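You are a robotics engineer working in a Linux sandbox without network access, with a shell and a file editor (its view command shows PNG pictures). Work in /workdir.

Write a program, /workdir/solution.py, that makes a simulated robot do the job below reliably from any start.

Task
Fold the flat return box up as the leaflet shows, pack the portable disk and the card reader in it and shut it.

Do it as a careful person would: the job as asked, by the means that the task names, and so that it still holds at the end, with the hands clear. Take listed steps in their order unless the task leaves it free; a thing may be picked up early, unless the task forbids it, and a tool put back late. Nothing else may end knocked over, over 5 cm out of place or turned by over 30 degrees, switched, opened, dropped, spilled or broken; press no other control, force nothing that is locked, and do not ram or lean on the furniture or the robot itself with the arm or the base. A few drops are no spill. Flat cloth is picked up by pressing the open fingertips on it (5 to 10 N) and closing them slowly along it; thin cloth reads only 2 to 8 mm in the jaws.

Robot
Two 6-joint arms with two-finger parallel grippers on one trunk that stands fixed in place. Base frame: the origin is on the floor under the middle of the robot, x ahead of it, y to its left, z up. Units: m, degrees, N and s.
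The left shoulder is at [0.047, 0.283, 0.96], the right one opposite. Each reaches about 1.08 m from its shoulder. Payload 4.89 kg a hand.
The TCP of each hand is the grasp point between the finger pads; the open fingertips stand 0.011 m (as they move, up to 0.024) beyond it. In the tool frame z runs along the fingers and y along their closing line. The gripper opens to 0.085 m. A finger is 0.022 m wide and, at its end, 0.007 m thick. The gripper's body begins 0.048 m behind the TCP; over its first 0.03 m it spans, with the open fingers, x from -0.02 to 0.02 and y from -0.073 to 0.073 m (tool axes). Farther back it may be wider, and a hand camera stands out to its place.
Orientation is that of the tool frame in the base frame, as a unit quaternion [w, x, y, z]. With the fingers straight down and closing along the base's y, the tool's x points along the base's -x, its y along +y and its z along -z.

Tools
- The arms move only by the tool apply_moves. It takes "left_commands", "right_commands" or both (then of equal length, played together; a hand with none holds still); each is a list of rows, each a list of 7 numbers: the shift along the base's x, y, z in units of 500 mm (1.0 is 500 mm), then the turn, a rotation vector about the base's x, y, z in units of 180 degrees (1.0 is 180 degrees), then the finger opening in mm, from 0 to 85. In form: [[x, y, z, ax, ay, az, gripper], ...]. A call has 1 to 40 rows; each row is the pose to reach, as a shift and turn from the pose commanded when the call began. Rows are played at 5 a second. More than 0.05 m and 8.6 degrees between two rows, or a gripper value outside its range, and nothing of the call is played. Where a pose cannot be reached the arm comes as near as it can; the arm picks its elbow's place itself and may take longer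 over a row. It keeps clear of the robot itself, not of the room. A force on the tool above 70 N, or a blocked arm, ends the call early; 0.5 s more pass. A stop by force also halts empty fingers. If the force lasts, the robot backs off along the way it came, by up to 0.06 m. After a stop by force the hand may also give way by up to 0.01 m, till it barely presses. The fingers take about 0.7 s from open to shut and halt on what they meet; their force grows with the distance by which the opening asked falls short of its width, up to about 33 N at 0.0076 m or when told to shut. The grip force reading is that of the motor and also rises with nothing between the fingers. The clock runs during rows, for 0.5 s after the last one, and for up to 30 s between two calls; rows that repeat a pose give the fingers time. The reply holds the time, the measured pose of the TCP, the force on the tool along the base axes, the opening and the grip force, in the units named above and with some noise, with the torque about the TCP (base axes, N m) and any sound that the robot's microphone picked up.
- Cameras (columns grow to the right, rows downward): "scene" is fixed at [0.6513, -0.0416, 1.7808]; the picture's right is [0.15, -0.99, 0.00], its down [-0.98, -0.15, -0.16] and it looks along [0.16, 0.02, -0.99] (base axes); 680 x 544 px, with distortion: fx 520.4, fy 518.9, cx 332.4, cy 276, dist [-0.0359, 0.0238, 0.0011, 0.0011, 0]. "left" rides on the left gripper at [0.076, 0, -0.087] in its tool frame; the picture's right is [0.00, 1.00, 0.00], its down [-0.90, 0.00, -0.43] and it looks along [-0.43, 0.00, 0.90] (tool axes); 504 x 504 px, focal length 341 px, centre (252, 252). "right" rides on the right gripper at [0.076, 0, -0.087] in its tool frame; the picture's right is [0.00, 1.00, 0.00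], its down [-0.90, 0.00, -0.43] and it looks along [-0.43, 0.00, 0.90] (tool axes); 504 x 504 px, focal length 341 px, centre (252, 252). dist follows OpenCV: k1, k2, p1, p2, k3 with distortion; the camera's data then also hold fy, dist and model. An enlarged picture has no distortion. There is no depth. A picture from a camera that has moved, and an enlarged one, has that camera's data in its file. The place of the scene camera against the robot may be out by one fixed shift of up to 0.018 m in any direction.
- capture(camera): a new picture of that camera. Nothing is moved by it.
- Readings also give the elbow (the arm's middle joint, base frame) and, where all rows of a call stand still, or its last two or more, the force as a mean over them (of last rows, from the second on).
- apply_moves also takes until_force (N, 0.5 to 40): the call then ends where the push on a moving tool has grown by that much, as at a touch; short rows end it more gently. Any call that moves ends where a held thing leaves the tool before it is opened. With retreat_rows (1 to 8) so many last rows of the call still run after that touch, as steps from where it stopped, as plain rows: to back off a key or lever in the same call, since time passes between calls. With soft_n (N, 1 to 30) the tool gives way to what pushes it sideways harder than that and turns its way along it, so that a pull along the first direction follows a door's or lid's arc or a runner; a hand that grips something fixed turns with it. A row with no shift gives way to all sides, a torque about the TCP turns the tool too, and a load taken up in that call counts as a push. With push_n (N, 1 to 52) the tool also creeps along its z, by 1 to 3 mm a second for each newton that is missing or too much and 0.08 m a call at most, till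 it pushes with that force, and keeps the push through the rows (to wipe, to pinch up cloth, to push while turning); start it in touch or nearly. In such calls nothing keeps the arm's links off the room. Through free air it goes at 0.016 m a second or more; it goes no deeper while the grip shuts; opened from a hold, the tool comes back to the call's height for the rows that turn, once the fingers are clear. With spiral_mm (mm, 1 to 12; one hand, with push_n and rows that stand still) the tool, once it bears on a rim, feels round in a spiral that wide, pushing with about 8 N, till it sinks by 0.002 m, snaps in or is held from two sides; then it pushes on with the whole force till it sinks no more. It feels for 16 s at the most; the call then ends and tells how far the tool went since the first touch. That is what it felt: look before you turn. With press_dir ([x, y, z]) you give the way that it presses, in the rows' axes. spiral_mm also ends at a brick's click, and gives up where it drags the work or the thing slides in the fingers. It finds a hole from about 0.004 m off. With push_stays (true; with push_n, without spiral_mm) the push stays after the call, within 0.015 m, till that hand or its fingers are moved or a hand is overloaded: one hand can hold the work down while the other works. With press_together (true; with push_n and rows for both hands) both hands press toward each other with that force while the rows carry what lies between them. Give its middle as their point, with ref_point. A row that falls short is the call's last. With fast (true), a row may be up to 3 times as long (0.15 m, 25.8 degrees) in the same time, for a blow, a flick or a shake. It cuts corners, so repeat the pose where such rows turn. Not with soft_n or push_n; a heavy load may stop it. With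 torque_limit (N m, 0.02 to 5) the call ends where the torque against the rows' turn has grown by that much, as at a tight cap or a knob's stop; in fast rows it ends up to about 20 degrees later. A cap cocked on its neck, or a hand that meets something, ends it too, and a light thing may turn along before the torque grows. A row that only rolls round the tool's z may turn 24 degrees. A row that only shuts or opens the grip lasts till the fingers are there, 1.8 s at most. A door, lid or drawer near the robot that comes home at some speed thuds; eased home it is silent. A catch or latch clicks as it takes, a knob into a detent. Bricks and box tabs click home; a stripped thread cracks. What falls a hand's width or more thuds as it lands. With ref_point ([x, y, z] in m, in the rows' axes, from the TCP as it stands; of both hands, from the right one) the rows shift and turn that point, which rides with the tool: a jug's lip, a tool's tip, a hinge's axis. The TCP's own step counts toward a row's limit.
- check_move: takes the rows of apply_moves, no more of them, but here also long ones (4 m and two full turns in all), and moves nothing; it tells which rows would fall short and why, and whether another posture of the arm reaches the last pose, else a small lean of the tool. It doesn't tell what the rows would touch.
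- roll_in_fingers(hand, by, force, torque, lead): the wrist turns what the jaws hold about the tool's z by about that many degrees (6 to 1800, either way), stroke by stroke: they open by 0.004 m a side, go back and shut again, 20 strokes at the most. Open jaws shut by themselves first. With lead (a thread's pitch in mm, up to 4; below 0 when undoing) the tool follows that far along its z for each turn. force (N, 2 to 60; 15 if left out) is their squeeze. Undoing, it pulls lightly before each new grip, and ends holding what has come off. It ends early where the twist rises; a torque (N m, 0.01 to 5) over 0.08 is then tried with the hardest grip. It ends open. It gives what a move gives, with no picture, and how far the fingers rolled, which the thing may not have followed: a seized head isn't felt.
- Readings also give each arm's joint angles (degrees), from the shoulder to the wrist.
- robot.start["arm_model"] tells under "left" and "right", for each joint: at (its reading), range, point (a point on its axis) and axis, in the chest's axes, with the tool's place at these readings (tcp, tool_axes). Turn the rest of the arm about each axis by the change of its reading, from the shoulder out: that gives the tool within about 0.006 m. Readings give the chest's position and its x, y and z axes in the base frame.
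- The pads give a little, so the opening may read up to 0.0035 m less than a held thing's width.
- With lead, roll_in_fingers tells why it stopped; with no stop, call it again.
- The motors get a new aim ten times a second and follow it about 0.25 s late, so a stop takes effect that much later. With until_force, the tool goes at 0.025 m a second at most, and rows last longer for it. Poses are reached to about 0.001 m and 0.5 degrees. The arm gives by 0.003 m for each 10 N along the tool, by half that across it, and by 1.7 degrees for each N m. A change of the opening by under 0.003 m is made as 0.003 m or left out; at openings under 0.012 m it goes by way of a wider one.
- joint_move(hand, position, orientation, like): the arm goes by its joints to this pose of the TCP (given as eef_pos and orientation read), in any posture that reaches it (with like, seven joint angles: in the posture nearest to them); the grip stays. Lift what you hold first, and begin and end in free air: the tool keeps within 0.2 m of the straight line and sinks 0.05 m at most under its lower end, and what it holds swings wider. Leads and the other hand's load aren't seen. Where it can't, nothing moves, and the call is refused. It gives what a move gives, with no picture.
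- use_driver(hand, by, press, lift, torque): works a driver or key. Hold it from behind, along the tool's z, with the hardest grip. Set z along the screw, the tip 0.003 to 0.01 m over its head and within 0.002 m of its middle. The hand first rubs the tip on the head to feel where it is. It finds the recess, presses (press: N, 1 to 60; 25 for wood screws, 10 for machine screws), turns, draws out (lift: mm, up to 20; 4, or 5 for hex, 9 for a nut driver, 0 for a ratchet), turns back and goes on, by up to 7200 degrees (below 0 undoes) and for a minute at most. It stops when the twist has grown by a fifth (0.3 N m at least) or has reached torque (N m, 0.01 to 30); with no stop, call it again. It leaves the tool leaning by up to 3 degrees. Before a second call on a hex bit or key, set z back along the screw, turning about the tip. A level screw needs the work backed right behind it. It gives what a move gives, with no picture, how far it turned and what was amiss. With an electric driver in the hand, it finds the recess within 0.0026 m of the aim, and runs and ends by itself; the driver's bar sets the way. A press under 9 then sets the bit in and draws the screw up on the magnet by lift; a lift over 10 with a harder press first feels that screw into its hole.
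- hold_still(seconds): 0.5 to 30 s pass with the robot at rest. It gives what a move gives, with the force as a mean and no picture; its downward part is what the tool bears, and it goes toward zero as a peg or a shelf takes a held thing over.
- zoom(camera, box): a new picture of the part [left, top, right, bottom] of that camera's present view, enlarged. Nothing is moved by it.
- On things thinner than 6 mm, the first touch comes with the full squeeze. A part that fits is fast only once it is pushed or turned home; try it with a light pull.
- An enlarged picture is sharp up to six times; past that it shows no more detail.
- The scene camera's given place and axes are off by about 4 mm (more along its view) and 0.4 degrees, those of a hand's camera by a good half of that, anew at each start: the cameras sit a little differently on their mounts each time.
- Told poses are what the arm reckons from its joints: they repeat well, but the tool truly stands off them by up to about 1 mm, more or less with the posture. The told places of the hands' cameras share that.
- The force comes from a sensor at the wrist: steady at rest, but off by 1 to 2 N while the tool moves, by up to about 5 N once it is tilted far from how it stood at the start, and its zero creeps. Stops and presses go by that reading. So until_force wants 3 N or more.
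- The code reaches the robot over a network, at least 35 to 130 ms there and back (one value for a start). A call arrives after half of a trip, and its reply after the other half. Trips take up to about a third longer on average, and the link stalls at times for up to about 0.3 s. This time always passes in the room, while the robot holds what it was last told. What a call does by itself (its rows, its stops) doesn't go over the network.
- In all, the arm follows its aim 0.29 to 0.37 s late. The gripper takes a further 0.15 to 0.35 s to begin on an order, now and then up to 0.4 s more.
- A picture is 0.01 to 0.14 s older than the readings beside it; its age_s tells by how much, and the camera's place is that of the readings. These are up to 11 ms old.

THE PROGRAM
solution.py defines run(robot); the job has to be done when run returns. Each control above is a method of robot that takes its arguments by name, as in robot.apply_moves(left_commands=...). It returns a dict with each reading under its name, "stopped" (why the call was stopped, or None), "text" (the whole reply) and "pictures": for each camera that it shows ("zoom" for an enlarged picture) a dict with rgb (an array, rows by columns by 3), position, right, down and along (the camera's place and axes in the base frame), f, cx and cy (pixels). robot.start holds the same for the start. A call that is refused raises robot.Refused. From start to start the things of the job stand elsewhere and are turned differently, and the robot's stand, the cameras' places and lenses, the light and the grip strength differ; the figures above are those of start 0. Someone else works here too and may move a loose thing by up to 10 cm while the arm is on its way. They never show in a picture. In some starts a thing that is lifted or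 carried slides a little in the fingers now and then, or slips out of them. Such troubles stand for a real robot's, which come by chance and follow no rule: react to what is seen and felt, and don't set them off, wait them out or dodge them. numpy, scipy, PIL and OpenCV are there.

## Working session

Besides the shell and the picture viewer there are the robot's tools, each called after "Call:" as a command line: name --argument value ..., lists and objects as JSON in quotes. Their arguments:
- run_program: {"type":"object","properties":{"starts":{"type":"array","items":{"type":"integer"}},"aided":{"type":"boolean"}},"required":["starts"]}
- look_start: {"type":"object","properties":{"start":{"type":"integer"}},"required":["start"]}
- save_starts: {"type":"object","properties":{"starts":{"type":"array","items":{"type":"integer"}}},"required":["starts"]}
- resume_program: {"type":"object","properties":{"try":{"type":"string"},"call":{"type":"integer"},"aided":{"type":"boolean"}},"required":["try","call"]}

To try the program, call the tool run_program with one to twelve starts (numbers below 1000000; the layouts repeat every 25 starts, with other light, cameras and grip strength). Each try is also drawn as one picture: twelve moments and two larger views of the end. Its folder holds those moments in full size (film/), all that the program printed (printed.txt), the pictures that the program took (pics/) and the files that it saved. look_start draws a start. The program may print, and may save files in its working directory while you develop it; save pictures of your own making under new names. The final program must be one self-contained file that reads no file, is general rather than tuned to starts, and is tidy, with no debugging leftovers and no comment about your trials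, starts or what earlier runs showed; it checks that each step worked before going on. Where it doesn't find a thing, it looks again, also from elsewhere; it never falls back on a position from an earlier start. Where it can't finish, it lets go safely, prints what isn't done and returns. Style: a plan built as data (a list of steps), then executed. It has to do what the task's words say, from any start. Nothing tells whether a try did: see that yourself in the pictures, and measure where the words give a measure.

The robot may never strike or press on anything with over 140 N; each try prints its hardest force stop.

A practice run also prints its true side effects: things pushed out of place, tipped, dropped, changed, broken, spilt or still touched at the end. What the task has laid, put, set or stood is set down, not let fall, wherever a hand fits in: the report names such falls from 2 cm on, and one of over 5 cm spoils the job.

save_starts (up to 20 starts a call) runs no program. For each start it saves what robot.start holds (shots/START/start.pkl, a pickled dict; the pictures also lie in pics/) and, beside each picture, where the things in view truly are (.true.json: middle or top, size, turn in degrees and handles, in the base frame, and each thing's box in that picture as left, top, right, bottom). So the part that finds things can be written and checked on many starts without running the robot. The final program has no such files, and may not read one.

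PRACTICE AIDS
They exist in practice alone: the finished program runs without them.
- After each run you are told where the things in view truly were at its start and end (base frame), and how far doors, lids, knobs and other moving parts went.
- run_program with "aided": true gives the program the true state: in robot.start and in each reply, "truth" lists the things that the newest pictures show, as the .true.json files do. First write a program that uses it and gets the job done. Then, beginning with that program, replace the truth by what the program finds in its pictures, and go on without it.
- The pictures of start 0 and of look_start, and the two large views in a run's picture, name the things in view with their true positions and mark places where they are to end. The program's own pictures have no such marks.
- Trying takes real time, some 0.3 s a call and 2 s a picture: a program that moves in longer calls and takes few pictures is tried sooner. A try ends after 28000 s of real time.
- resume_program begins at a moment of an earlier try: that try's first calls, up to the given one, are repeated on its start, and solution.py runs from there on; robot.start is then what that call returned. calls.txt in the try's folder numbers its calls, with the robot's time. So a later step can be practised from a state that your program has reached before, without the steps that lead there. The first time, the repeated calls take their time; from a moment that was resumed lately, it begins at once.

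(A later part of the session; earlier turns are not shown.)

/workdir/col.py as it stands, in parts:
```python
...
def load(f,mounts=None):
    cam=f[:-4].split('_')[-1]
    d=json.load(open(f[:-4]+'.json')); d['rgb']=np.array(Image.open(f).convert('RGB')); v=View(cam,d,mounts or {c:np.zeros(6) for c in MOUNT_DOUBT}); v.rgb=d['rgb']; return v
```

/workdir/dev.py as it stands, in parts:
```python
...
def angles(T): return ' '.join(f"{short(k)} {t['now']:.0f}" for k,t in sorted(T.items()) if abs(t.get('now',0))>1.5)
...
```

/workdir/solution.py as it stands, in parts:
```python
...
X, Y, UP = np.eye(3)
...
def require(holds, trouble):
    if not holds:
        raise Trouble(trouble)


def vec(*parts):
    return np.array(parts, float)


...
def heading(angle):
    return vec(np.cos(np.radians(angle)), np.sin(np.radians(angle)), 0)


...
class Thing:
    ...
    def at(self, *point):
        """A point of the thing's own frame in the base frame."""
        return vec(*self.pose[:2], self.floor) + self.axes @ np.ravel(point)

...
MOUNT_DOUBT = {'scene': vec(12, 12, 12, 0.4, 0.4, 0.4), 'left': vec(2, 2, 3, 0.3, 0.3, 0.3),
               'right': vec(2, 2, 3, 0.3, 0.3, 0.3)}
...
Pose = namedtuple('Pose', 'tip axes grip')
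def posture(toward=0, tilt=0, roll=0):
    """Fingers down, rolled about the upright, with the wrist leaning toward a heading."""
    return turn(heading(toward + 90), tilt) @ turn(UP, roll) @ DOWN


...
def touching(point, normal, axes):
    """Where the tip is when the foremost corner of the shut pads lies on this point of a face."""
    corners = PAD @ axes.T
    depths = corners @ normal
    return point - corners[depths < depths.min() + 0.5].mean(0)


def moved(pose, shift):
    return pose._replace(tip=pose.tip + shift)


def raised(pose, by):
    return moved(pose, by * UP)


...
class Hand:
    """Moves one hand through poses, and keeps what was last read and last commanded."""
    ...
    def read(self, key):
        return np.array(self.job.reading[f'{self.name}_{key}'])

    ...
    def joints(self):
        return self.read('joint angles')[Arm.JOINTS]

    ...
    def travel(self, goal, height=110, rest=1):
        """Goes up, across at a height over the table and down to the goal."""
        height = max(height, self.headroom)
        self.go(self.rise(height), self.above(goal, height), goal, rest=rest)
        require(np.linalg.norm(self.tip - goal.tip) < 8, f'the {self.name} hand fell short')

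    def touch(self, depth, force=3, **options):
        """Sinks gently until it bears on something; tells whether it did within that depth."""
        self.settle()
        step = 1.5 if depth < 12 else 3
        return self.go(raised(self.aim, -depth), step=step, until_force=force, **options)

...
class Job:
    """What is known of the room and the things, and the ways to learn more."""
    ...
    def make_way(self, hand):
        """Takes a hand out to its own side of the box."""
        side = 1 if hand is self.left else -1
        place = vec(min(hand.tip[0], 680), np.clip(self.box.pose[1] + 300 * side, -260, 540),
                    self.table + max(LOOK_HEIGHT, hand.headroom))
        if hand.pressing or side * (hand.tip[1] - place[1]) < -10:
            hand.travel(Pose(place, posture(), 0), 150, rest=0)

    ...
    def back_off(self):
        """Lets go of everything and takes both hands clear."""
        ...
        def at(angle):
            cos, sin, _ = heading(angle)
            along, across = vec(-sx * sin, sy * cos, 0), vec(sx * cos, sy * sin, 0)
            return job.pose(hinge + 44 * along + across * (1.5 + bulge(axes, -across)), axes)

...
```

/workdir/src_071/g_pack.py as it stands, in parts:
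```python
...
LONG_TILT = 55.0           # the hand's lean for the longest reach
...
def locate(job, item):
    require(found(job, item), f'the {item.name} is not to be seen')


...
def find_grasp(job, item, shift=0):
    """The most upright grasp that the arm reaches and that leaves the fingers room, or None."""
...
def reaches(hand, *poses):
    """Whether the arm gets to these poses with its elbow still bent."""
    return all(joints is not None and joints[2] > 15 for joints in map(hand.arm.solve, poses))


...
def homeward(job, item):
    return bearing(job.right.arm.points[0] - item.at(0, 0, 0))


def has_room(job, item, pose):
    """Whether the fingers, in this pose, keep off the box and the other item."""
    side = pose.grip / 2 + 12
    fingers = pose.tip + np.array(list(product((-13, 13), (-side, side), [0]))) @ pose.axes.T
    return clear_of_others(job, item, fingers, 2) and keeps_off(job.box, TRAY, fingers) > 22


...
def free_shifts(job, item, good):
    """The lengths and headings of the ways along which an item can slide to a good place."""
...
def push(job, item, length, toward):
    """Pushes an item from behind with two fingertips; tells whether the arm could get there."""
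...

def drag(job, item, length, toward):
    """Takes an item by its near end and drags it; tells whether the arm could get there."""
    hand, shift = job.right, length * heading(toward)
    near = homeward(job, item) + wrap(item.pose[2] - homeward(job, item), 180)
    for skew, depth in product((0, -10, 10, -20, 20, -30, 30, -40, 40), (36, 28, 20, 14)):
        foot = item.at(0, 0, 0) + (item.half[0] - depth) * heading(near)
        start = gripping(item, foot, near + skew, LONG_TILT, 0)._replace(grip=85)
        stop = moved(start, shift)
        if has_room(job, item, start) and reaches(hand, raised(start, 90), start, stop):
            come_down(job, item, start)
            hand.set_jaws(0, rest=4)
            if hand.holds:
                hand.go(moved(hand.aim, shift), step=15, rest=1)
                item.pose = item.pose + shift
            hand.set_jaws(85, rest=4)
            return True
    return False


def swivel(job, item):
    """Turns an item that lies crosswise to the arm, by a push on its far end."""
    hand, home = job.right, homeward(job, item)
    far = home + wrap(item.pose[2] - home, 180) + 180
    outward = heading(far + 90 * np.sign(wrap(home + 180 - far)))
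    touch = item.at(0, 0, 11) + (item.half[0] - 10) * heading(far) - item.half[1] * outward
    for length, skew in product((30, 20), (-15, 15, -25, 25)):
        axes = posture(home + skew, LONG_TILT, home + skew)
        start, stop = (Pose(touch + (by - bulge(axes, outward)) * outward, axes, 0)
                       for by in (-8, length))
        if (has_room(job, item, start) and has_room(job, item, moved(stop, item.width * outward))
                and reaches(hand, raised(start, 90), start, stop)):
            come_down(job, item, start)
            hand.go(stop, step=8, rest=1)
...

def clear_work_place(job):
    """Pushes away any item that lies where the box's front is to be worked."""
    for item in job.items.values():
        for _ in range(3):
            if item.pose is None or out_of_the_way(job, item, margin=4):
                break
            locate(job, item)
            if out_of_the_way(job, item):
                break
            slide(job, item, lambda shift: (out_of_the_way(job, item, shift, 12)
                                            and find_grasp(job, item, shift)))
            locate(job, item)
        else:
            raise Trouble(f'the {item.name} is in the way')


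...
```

```bash
cd /workdir && python3 - <<'E'
p='src/g_pack.py'; s=open(p).read()
a=s.index('def drag('); b=s.index('def clear_work_place')
s=s[:a]+'''def drag(job, item, length, toward):
    """Presses on an item's nearest corner and draws it along; tells whether the arm got there."""
    hand, home, shift = job.right, homeward(job, item), length * heading(toward)
    axes = posture(home, LONG_TILT, home + 20)
    side = np.sign(heading(home) @ item.axes)[:2]
    for inset in (item.half[1], 14, 8):
        spot = item.at(*(side * (item.half - inset)), item.thickness)
        start = Pose(touching(spot, UP, axes), axes, 0)
        stop = moved(start, shift)
        if has_room(job, item, start) and reaches(hand, raised(start, 70), start, stop):
            job.make_way(job.left)
            hand.travel(raised(start, 12), 90, rest=0)
            require(hand.touch(19, 6), f'the {item.name} is not where it was seen')
            hand.go(moved(hand.aim, shift), step=8, push_n=12, press_dir=[0, 0, -1])
            hand.go(raised(hand.aim, 20))
            item.pose = item.pose + shift
            return True
    return False


def slide(job, item, good):
    """Moves an item along the table toward a good place, in the simplest way that the arm has."""
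    shifts = []
    for shift in free_shifts(job, item, good):
        if push(job, item, *shift):
            return
        shifts.append(shift)
    require(any(drag(job, item, *shift) for shift in shifts[:8]),
            f'the {item.name} cannot be moved to a better place')


'''+s[b:]
open(p,'w').write(s)
E
cat > mk_t.py <<'E'
import glob,pickle,sys
src=''.join(open(f).read() for f in sorted(glob.glob('src/*.py')))
d=pickle.load(open('shots/23/start.pkl','rb'))
src+=f'\nMODEL={d["arm_model"]!r}\n'+'''
np.set_printoptions(precision=1,suppress=True,linewidth=200)
def setup(robot):
    robot.start={**robot.hold_still(seconds=0.5),'arm_model':MODEL}
    job=Job(robot); job.mounts={c:np.zeros(6) for c in MOUNT_DOUBT}
    job.box.floor=740; job.box.pose=vec(743,124,0); job.work_pose=vec(743,122,0); job.corner=vec(600,-299)
    job.box.angles.update({'left side':89,'right side':89,'front wall':90,'ridge':88,'inner wall':92,'left front ear':90,'right front ear':90,'left back ear':88,'right back ear':88,'back wall':26,'flap':64,'left wing':87,'right wing':87})
    job.loose={'back wall','lid'}; job.left.headroom=230
    for it in job.items.values(): it.floor=740
    for h in (job.left,job.right): h.aim=h.aim._replace(grip=0)
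    return job
_go=Hand.go
def go(h,*a,**k):
    r=_go(h,*a,**k)
    if __import__('sys')._getframe(1).f_code.co_name in('drag','touch') and LOUD: print('    ',h.tip,'F',h.force,'elbow',h.joints[2],h.joints[5],r)
    return r
Hand.go=go; LOUD=1
'''+open(sys.argv[1]).read()
open('solution.py','w').write(src)
E
cat > t7.py <<'E'
def run(robot):
    job=setup(robot); it=job.items['card reader']; it.pose=vec(1075,-46,-44)
    locate(job,it); print('at',it.pose)
    slide(job,it,lambda s:(find_grasp(job,it,s) and find_grasp(job,it,0.75*s))); print('meant',it.pose)
    locate(job,it); print('at',it.pose, find_grasp(job,it) is not None)
    job.back_off()
E
python3 mk_t.py t7.py
```

```text
(no output)
```

Call:
resume_program --try "076_start6023" --call 280

```text
start 6023: the program ran to its end; ended at 807 s after 14 calls; force stops 0; side effects: none; picture: runs/077_start6023/film.png
truly, at the start (base frame, m): flat return box middle [0.78, 0.157, 0.741], turned 17.0 degrees; portable disk middle [0.759, -0.179, 0.748], turned -176.0 degrees; flat return box inside top [0.779, 0.159, 0.743], turned 17.0 degrees; card reader middle [1.009, -0.125, 0.748], turned -66.0 degrees; flat return box left lid wing middle [0.616, 0.32, 0.741], turned to 0.0 degrees (shut 90.0, open 0.0); flat return box left back ear middle [0.636, 0.22, 0.741], turned to 0.0 degrees (shut 90.0, open 0.0); flat return box lid middle [0.72, 0.349, 0.741], turned to 0.0 degrees (shut 90.0, open 0.0); flat return box lid flap middle [0.692, 0.438, 0.741], turned to 0.0 degrees (shut 90.0, open 0.0); flat return box back wall middle [0.749, 0.256, 0.741], turned to -0.0 degrees (shut 90.0, open 0.0); flat return box left side middle [0.667, 0.122, 0.741], turned to 0.0 degrees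 (shut 90.0, open 0.0); flat return box right lid wing middle [0.821, 0.384, 0.741], turned to 0.0 degrees (shut 90.0, open 0.0)
truly, at the end (base frame, m): flat return box middle [0.743, 0.124, 0.741], turned 0.0 degrees; portable disk middle [0.791, 0.129, 0.751], turned 96.0 degrees; flat return box inside top [0.743, 0.126, 0.743], turned 0.0 degrees; card reader middle [1.075, -0.046, 0.748], turned -44.0 degrees; flat return box lid flap middle [0.741, 0.377, 0.85], turned to 63.6 degrees (shut 90.0, open 0.0); flat return box left lid wing middle [0.654, 0.306, 0.816], turned to 86.7 degrees (shut 90.0, open 0.0); flat return box lid middle [0.742, 0.313, 0.797], turned to -0.1 degrees (shut 90.0, open 0.0); flat return box right lid wing middle [0.83, 0.307, 0.816], turned to 87.0 degrees (shut 90.0, open 0.0); flat return box left back ear middle [0.68, 0.198, 0.768], turned to 88.1 degrees (shut 90.0, open 0.0); flat return box left front ear middle [0.681, 0.05, 0.768], turned to 89.6 degrees (shut 90.0, open 0.0); spindle platter middle [0.778, 0.73, 0.745], turned -90.0 degrees; flat return box back wall middle [0.742, 0.225, 0.753], turned to 26.2 degrees (shut 90.0, open 0.0); flat return box wall top middle [0.743, 0.051, 0.795], turned to 87.6 degrees (shut 90.0, open 0.0); flat return box front wall middle [0.743, 0.047, 0.768], turned to 89.5 degrees (shut 90.0, open 0.0); flat return box inner wall middle [0.743, 0.054, 0.769], turned to 91.7 degrees (shut 90.0, open 0.0); flat return box left side middle [0.651, 0.124, 0.768], turned to 89.8 degrees (shut 90.0, open 0.0)
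truly, parts that move: flat return box left lid wing turns from 90 (shut) to 0 (open) degrees: 0 at the start, 0 to 165.7 on the way, 86.7 at the end; flat return box left back ear turns from 90 (shut) to 0 (open) degrees: 0 at the start, -78.8 to 88.3 on the way, 88.1 at the end; flat return box lid turns from 90 (shut) to 0 (open) degrees: 0 at the start, -0.2 to 1.6 on the way, -0.1 at the end; flat return box lid flap turns from 90 (shut) to 0 (open) degrees: 0 at the start, 0 to 129.7 on the way, 63.6 at the end; flat return box back wall turns from 90 (shut) to 0 (open) degrees: -0 at the start, -1.2 to 35.8 on the way, 26.2 at the end; flat return box left side turns from 90 (shut) to 0 (open) degrees: 0 at the start, 0 to 161.8 on the way, 89.8 at the end; flat return box right lid wing turns from 90 (shut) to 0 (open) degrees: 0 at the start, 0 to 166.4 on the way, 87 at the end; flat return box right back ear turns from 90 (shut) to 0 (open) degrees: 0 at the start, -77.7 to 88.6 on the way, 88.4 at the end
at [1074.9  -48.3  -43.7]
     [1069.3  -36.1  766.3] F [-0.2 -2.5  1.8] elbow 21.0 155.3 True
     [ 954.5 -155.9  749.4] F [ 5.4  5.3 11.1] elbow 72.6 150.9 False
     [ 952.3 -158.4  761.4] F [-0.3 -2.1  0.1] elbow 73.8 150.7 False
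meant [ 957.5 -171.3  -43.7]
at [1074.9  -48.1  -43.6] False
```

```bash
cd /workdir && cat > t7.py <<'E'
def run(robot):
    job=setup(robot); it=job.items['card reader']; it.pose=vec(1075,-46,-44); hand=job.right
    for tilt,roll,push in ((55,20,10),(55,60,10),(55,20,25)):
        locate(job,it); print('at',it.pose,tilt,roll,push)
        home=homeward(job,it); axes=posture(home,tilt,home+roll)
        side = np.sign(heading(home) @ it.axes)[:2]
        start=Pose(touching(it.at(*(side*(it.half-20)),17),UP,axes),axes,0)
        hand.travel(raised(start,12),90,rest=3); f0=hand.force
        hand.touch(19,6)
        hand.go(hand.aim,rest=8,push_n=push,press_dir=[0,0,-1],push_stays=True); print('  pressed',hand.tip,hand.force-f0)
        for k in range(3):
            hand.go(moved(hand.aim,5*heading(home)),step=2,rest=1,push_n=push,press_dir=[0,0,-1],push_stays=True); f=hand.force-f0; print('  ',hand.tip,f,round(float(np.hypot(*f[:2])/f[2]),2))
    locate(job,it); print('at',it.pose)
    job.back_off()
E
python3 mk_t.py t7.py; sed -i 's/^Hand.go=go; LOUD=1/Hand.go=go; LOUD=0/' solution.py
```

```text
(no output)
```

Call:
resume_program --try "076_start6023" --call 280

```text
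start 6023: the program ran to its end; ended at 822 s after 31 calls; force stops 0; side effects: none; picture: runs/078_start6023/film.png
truly, at the start (base frame, m): flat return box middle [0.78, 0.157, 0.741], turned 17.0 degrees; portable disk middle [0.759, -0.179, 0.748], turned -176.0 degrees; flat return box inside top [0.779, 0.159, 0.743], turned 17.0 degrees; card reader middle [1.009, -0.125, 0.748], turned -66.0 degrees; flat return box left lid wing middle [0.616, 0.32, 0.741], turned to 0.0 degrees (shut 90.0, open 0.0); flat return box left back ear middle [0.636, 0.22, 0.741], turned to 0.0 degrees (shut 90.0, open 0.0); flat return box lid middle [0.72, 0.349, 0.741], turned to 0.0 degrees (shut 90.0, open 0.0); flat return box lid flap middle [0.692, 0.438, 0.741], turned to 0.0 degrees (shut 90.0, open 0.0); flat return box back wall middle [0.749, 0.256, 0.741], turned to -0.0 degrees (shut 90.0, open 0.0); flat return box left side middle [0.667, 0.122, 0.741], turned to 0.0 degrees (shut 90.0, open 0.0); flat return box right lid wing middle [0.821, 0.384, 0.741], turned to 0.0 degrees (shut 90.0, open 0.0)
truly, at the end (base frame, m): flat return box middle [0.743, 0.124, 0.741], turned 0.0 degrees; portable disk middle [0.791, 0.129, 0.751], turned 96.0 degrees; flat return box inside top [0.743, 0.126, 0.743], turned 0.0 degrees; card reader middle [1.075, -0.046, 0.748], turned -44.0 degrees; flat return box lid flap middle [0.741, 0.377, 0.85], turned to 63.6 degrees (shut 90.0, open 0.0); flat return box left lid wing middle [0.654, 0.306, 0.816], turned to 86.7 degrees (shut 90.0, open 0.0); flat return box lid middle [0.742, 0.313, 0.797], turned to -0.1 degrees (shut 90.0, open 0.0); laser pickup middle [0.678, 0.75, 0.745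], turned -80.0 degrees; flat return box right lid wing middle [0.83, 0.307, 0.816], turned to 87.0 degrees (shut 90.0, open 0.0); flat return box left back ear middle [0.68, 0.198, 0.768], turned to 88.1 degrees (shut 90.0, open 0.0); spindle platter middle [0.778, 0.73, 0.745], turned -90.0 degrees; flat return box back wall middle [0.742, 0.225, 0.753], turned to 26.2 degrees (shut 90.0, open 0.0); flat return box wall top middle [0.743, 0.051, 0.795], turned to 87.6 degrees (shut 90.0, open 0.0); flat return box front wall middle [0.743, 0.047, 0.768], turned to 89.5 degrees (shut 90.0, open 0.0); flat return box inner wall middle [0.743, 0.054, 0.769], turned to 91.7 degrees (shut 90.0, open 0.0); flat return box left side middle [0.651, 0.124, 0.768], turned to 89.8 degrees (shut 90.0, open 0.0)
truly, parts that move: flat return box left lid wing turns from 90 (shut) to 0 (open) degrees: 0 at the start, 0 to 86.7 on the way, 86.7 at the end; flat return box left back ear turns from 90 (shut) to 0 (open) degrees: 0 at the start, 0 to 88.1 on the way, 88.1 at the end; flat return box lid turns from 90 (shut) to 0 (open) degrees: 0 at the start, -0.1 to 0 on the way, -0.1 at the end; flat return box lid flap turns from 90 (shut) to 0 (open) degrees: 0 at the start, 0 to 63.6 on the way, 63.6 at the end; flat return box back wall turns from 90 (shut) to 0 (open) degrees: -0 at the start, -0 to 26.2 on the way, 26.2 at the end; flat return box left side turns from 90 (shut) to 0 (open) degrees: 0 at the start, 0 to 89.8 on the way, 89.8 at the end; flat return box right lid wing turns from 90 (shut) to 0 (open) degrees: 0 at the start, 0 to 87 on the way, 87 at the end; flat return box wall top turns from 90 (shut) to 0 (open) degrees: 87.6 at the start, 87.6 to 87.6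 on the way, 87.6 at the end
at [1075.   -48.3  -43.7] 55 20 10
  pressed [1066.6  -36.4  766.1] [-1.3 -0.9  8.4]
   [1063.8  -37.1  766.1] [6.2 0.9 9.1] 0.69
   [1059.1  -38.5  766.3] [6.  0.6 9.1] 0.66
   [1054.8  -40.9  766.9] [ 5.2  0.7 10.8] 0.49
at [1074.7  -48.3  -43.6] 55 60 10
  pressed [1062.7  -27.4  764.3] [-1.7 -1.   8.9]
   [1059.7  -28.3  764.3] [4.8 1.3 8.6] 0.58
   [1054.7  -29.9  764.3] [4.8 1.5 9.3] 0.54
   [1050.8  -32.2  765. ] [ 5.5  1.5 11.5] 0.49
at [1075.   -48.6  -43.6] 55 20 25
  pressed [1066.8  -35.5  765.9] [-7.8 -2.7 20. ]
   [1066.6  -35.5  766. ] [10.4  5.3 23. ] 0.51
   [1062.6  -37.2  766.2] [13.3  5.2 23.1] 0.62
   [1057.9  -39.   766.1] [13.7  3.7 24.5] 0.58
at [1074.7  -48.4  -43.6]
```

```bash
cd /workdir && cp src_071/* src/ && python3 build.py final; cmp solution.py solution_071.py && echo same; wc -l solution.py; cat src/g_pack.py
```

```text
same
1584 solution.py
# ------------------------------------------------------------------------------------- packing

TRAY = vec(93, 79)         # half the tray's outer size
CARRY_HEIGHT = 72.0
LONG_TILT = 55.0           # the hand's lean for the longest reach
SURE, LIKELY = 0.58, 0.48  # scores of the search for an item
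LOOKOUTS = [(760, -120), (930, -120), (780, -260), (930, -280), (950, 80)]
Grasp = namedtuple('Grasp', 'tilt flip pose')


def in_tray(job, item):
    return item.pose is not None and keeps_off(job.box, TRAY, item.at(0, 0, 0)) < 0


def seen(job, item, view):
    """Finds an item in a view from nearby, on the table or in the tray."""
    score, item.pose = search(view, item, HALF_YAWS)
    if score > LIKELY and not in_tray(job, item):
        # On the table its edges show as well, and they tell it from the leaflet.
        sure = score + fit([view], item, reach=6).share > 1.3
    else:
        sure = score > SURE
    if not sure:
        item.pose = None
    return sure


def found_near(job, item, spot):
    """Looks at a spot, and again from right above the item if that shows off to one side."""
    for _ in range(3):
        if not seen(job, item, job.view_down(spot)):
            return False
        if np.linalg.norm((item.pose - spot)[:2]) < 40:
            break
        spot = item.pose
    return True


def found(job, item):
    """Looks where the item was last seen, then from the ceiling, and then all over the table."""
    job.make_way(job.left)
    if item.pose is not None and found_near(job, item, item.pose):
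        return True
    for spot in [None, job.box.pose] + LOOKOUTS:
        if spot is None:
            job.park(job.right)
            job.park(job.left)
        view = job.view('scene') if spot is None else job.view_down(vec(*spot))
        score, pose = search(view, item, HALF_YAWS)
        if score > LIKELY and found_near(job, item, pose):
            return True
    return False


def locate(job, item):
    require(found(job, item), f'the {item.name} is not to be seen')


def clear_of_others(job, item, points, gap):
    return all(keeps_off(other, other.half, points) > gap for other in job.items.values()
               if other is not item and other.pose is not None and other.place is None)


def gripping(item, foot, toward, tilt, flip):
    """The hand across an item whose foot is at this point, leaning along the item's length."""
    axes = posture(toward, tilt, toward + flip)
    cos, sin, _ = heading(tilt)
    reach = (8.5 - 11 * sin) / cos + shortening(item.width)
    return Pose(foot + 10 * UP + reach * axes[:, 2], axes, item.width + 22)


def laying(job, item, x, tilt, flip):
    """The hand holding an item lengthwise on the floor of the tray."""
    return gripping(item, job.box.at(x, 3, CARD), job.box.pose[2] - 90, tilt, flip)._replace(grip=0)


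def find_grasp(job, item, shift=0):
    """The most upright grasp that the arm reaches and that leaves the fingers room, or None."""
    foot = item.at(0, 0, 0) + shift
    for (tilt, flip), end in product(((15, 0), (15, 180), (25, 0), (25, 180), (35, 0)), (0, 180)):
        pose = gripping(item, foot, item.pose[2] + end, tilt, flip)
        fingers, knuckles = (
            pose.tip + np.array(list(product((-13, 0, 13), (-side, side), [-up]))) @ pose.axes.T
            for side, up in ((pose.grip / 2 + 12, 12), (pose.grip / 2 + 33, 55)))
        if (clear_of_others(job, item, fingers, 2) and keeps_off(job.box, TRAY, knuckles) > 2
                and reaches(job.right, pose, raised(pose, 90), laying(job, item, 22, tilt, flip))):
            return Grasp(tilt, flip, pose)
    return None


def reaches(hand, *poses):
    """Whether the arm gets to these poses with its elbow still bent."""
    return all(joints is not None and joints[2] > 15 for joints in map(hand.arm.solve, poses))


def out_of_the_way(job, item, shift=0, margin=0):
    """Whether an item keeps off the strip of table on which the box is worked."""
    points = item.outline(shift)
    return ((points[:, 1] < -12 - margin) | (points[:, 0] > job.work_pose[0] + 135 + margin)).all()


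def homeward(job, item):
    return bearing(job.right.arm.points[0] - item.at(0, 0, 0))


def has_room(job, item, pose):
    """Whether the fingers, in this pose, keep off the box and the other item."""
    side = pose.grip / 2 + 12
    fingers = pose.tip + np.array(list(product((-13, 13), (-side, side), [0]))) @ pose.axes.T
    return clear_of_others(job, item, fingers, 2) and keeps_off(job.box, TRAY, fingers) > 22


def come_down(job, item, pose):
    """Lowers the fingers beside an item."""
    job.make_way(job.left)
    job.right.travel(raised(pose, 22), 90, rest=0)
    require(not job.right.touch(22, 6), f'the {item.name} is not where it was seen')


def free_shifts(job, item, good):
    """The lengths and headings of the ways along which an item can slide to a good place."""
    square = product(range(30, 200, 20), item.pose[2] + np.arange(0, 360, 90))
    aslant = product(range(50, 260, 20), homeward(job, item) + vec(0, -25, 25, -50, 50, 90))
    for length, toward in [*square, *aslant]:
        shift = length * heading(toward)
        swept = np.vstack([item.outline(part * shift) for part in between(0, 1, 6)])
        on_table = (item.outline(shift)[:, :2].min(0) > job.corner + 8).all()
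        if (on_table and clear_of_others(job, item, swept, 6)
                and keeps_off(job.box, TRAY, swept) > 4 and good(shift)):
            yield length, toward


def push(job, item, length, toward):
    """Pushes an item from behind with two fingertips; tells whether the arm could get there."""
    hand, middle, way, grip = job.right, item.at(0, 0, 0), heading(toward), 24
    depth = ((middle - item.outline()) @ way).max()
    for tilt, flip in ((0, 0), (0, 180), (25, 0), (25, 180), (38, 0), (48, 0), (56, 0)):
        axes = posture(toward, tilt, toward + flip)
        cos, sin, _ = heading(tilt)
        height = 4.5 + 11 * sin - shortening(grip) * cos
        touch = middle + height * UP - way * (depth + (11 + (item.thickness - height) * sin) / cos)
        start, stop = (Pose(touch + way * by, axes, grip) for by in (-9, length))
        if has_room(job, item, start) and reaches(hand, raised(start, 90), start, stop):
            come_down(job, item, start)
            hand.go(stop, step=10, rest=1)
            hand.go(moved(stop, -6 * way))
            item.pose = item.pose + length * way
            return True
    return False


def drag(job, item, length, toward):
    """Takes an item by its near end and drags it; tells whether the arm could get there."""
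    hand, shift = job.right, length * heading(toward)
    near = homeward(job, item) + wrap(item.pose[2] - homeward(job, item), 180)
    for skew, depth in product((0, -10, 10, -20, 20, -30, 30, -40, 40), (36, 28, 20, 14)):
        foot = item.at(0, 0, 0) + (item.half[0] - depth) * heading(near)
        start = gripping(item, foot, near + skew, LONG_TILT, 0)._replace(grip=85)
        stop = moved(start, shift)
        if has_room(job, item, start) and reaches(hand, raised(start, 90), start, stop):
            come_down(job, item, start)
            hand.set_jaws(0, rest=4)
            if hand.holds:
                hand.go(moved(hand.aim, shift), step=15, rest=1)
                item.pose = item.pose + shift
            hand.set_jaws(85, rest=4)
            return True
    return False


def swivel(job, item):
    """Turns an item that lies crosswise to the arm, by a push on its far end."""
    hand, home = job.right, homeward(job, item)
    far = home + wrap(item.pose[2] - home, 180) + 180
    outward = heading(far + 90 * np.sign(wrap(home + 180 - far)))
    touch = item.at(0, 0, 11) + (item.half[0] - 10) * heading(far) - item.half[1] * outward
    for length, skew in product((30, 20), (-15, 15, -25, 25)):
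        axes = posture(home + skew, LONG_TILT, home + skew)
        start, stop = (Pose(touch + (by - bulge(axes, outward)) * outward, axes, 0)
                       for by in (-8, length))
        if (has_room(job, item, start) and has_room(job, item, moved(stop, item.width * outward))
                and reaches(hand, raised(start, 90), start, stop)):
            come_down(job, item, start)
            hand.go(stop, step=8, rest=1)
            hand.go(start)
            return True
    return False


def slide(job, item, good):
    """Moves an item along the table toward a good place, in the simplest way that the arm has."""
    shifts = []
    for shift in free_shifts(job, item, good):
        if push(job, item, *shift):
            return
        shifts.append(shift)
    require(shifts and (any(drag(job, item, *shift) for shift in shifts[:8]) or swivel(job, item)),
            f'the {item.name} cannot be moved to a better place')


def clear_work_place(job):
    """Pushes away any item that lies where the box's front is to be worked."""
    for item in job.items.values():
        for _ in range(3):
            if item.pose is None or out_of_the_way(job, item, margin=4):
                break
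            locate(job, item)
            if out_of_the_way(job, item):
                break
            slide(job, item, lambda shift: (out_of_the_way(job, item, shift, 12)
                                            and find_grasp(job, item, shift)))
            locate(job, item)
        else:
            raise Trouble(f'the {item.name} is in the way')


def take(job, item):
    """Grips an item on the table; one that can't be gripped where it lies is pushed first."""
    hand = job.right
    for _ in range(7):
        grasp = find_grasp(job, item)
        if grasp is None:
            slide(job, item, lambda shift: (find_grasp(job, item, shift)
                                            and find_grasp(job, item, 0.75 * shift)))
        else:
            hand.travel(raised(grasp.pose, 40), 90)
            expected = item.pose
            match = fit([job.view('right')], item, reach=8)
            if match.share > 0.6 and (np.abs(item.pose - expected) < 5).all():
                hand.go(raised(grasp.pose, 18))
                if not hand.touch(18, 6):
                    hand.set_jaws(0, rest=4)
                    require(abs(hand.gap + 1.5 - item.width) < 4,
                            f'the {item.name} is not between the fingers')
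                    return grasp
        locate(job, item)
    raise Trouble(f'the {item.name} could not be gripped')


def set_down(job, item, grasp, x):
    """Carries the item into the tray and lets go once it rests; else it is put back."""
    hand, goal = job.right, laying(job, item, x, grasp.tilt, grasp.flip)
    try:
        above = raised(goal, CARRY_HEIGHT - CARD)
        hand.go(raised(hand.aim, CARRY_HEIGHT), moved(above, job.box.axes @ (0, -140, 0)), above,
                step=25, rest=1, carrying=True)
        require(hand.holds, f'the {item.name} slipped out')
        hand.touch(CARRY_HEIGHT + 1, 6, carrying=True)
        require(hand.tip[2] - goal.tip[2] < 26, f'the {item.name} does not go into the box')
    except Trouble:
        hand.set_jaws(0, rest=3)
        if hand.holds:
            hand.travel(raised(grasp.pose, 20)._replace(grip=0), CARRY_HEIGHT + 10)
            hand.touch(24, 6)
        raise
    hand.set_jaws(item.width + 9, rest=4)
    hand.go(moved(hand.aim, -80 * hand.aim.axes[:, 2]), step=25)


def look_in_tray(job, item):
    """Measures the tray anew, and the place of an item in it."""
    view = job.view_down(job.box.pose)
    if not job.match_box([view]):
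        job.look(job.right, (0, -40))
        view = job.view_down(job.box.pose)
    item.place = None
    require(seen(job, item, view) and in_tray(job, item), f'the {item.name} is not in the box')
    item.place = job.box.local(item.outline())


def hemmed_in(job, item):
    """Whether an item lies outside the box but too near it to be gripped."""
    return (not in_tray(job, item) and keeps_off(job.box, TRAY, item.outline()) < 50
            and find_grasp(job, item) is None)


def at_front_wall(job, item):
    return in_tray(job, item) and job.box.local(item.outline())[:, 1].min() < -62


def draw_in(job, item):
    """Draws an item that lies at the front wall, or on it, to the middle of the tray."""
    hand, (x, y, _) = job.right, job.box.local(item.at(0, 0, 0))
    height, grip = (np.interp(y, (-70, -25), ends) for ends in ((48, 5), (85, item.width + 16)))
    hand.travel(job.pose((x, -42, 85), posture(-90, 15, -90), grip), 110)
    hand.touch(85 - height, 6)
    hand.set_jaws(0, rest=4)
    if hand.holds:
        hand.go(moved(hand.aim, job.box.axes @ (0, 3 - y, 0)), step=6, rest=1)
        hand.touch(height, 10)
    hand.set_jaws(item.width + 9, rest=4)
    hand.go(raised(hand.aim, 80), step=25)


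def pack(job, name):
    """Lays an item in the tray, lengthwise and beside whatever is there already."""
    item = job.items[name]
    if not found(job, item) or hemmed_in(job, item):
        bring(job, PACKING_Y + 90)
        locate(job, item)
    if not in_tray(job, item):
        taken = [other.place[:, 0].mean() for other in job.items.values()
                 if other is not item and other.place is not None]
        set_down(job, item, take(job, item), -24 * np.sign(taken[0]) if taken else 22)
    elif at_front_wall(job, item):
        draw_in(job, item)
    if job.work_pose[1] != PACKING_Y:
        bring(job, PACKING_Y)
        job.make_way(job.left)
    look_in_tray(job, item)
    require(not at_front_wall(job, item), f'the {name} leaves no room for the flap')


def push_aside(job, name):
    """Moves an item toward a side of the tray, so that the fingers have room beside it."""
    item, hand, axes = job.items[name], job.right, posture(-90, 15, -90)
    job.make_way(job.left)
    for _ in range(3):
        if item.place is not None:
            x, y, _ = item.place.T
            sx = 1 if x.mean() > 0 else -1
            near, far = (sx * x).min(), (sx * x).max()
            shift = min(21 - near, 76 - far)
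            if shift < 6:
                return
            start, stop = (job.pose((sx * (near - 11 + by), y.mean(), 9), axes)
                           for by in (-8, shift))
            hand.travel(raised(start, 20), 90, rest=0)
            if not hand.touch(20, 6):
                hand.go(stop, step=5, rest=1)
                hand.go(stop._replace(tip=(stop.tip + start.tip) / 2))
        look_in_tray(job, item)
    raise Trouble(f'the {name} does not move aside')
```

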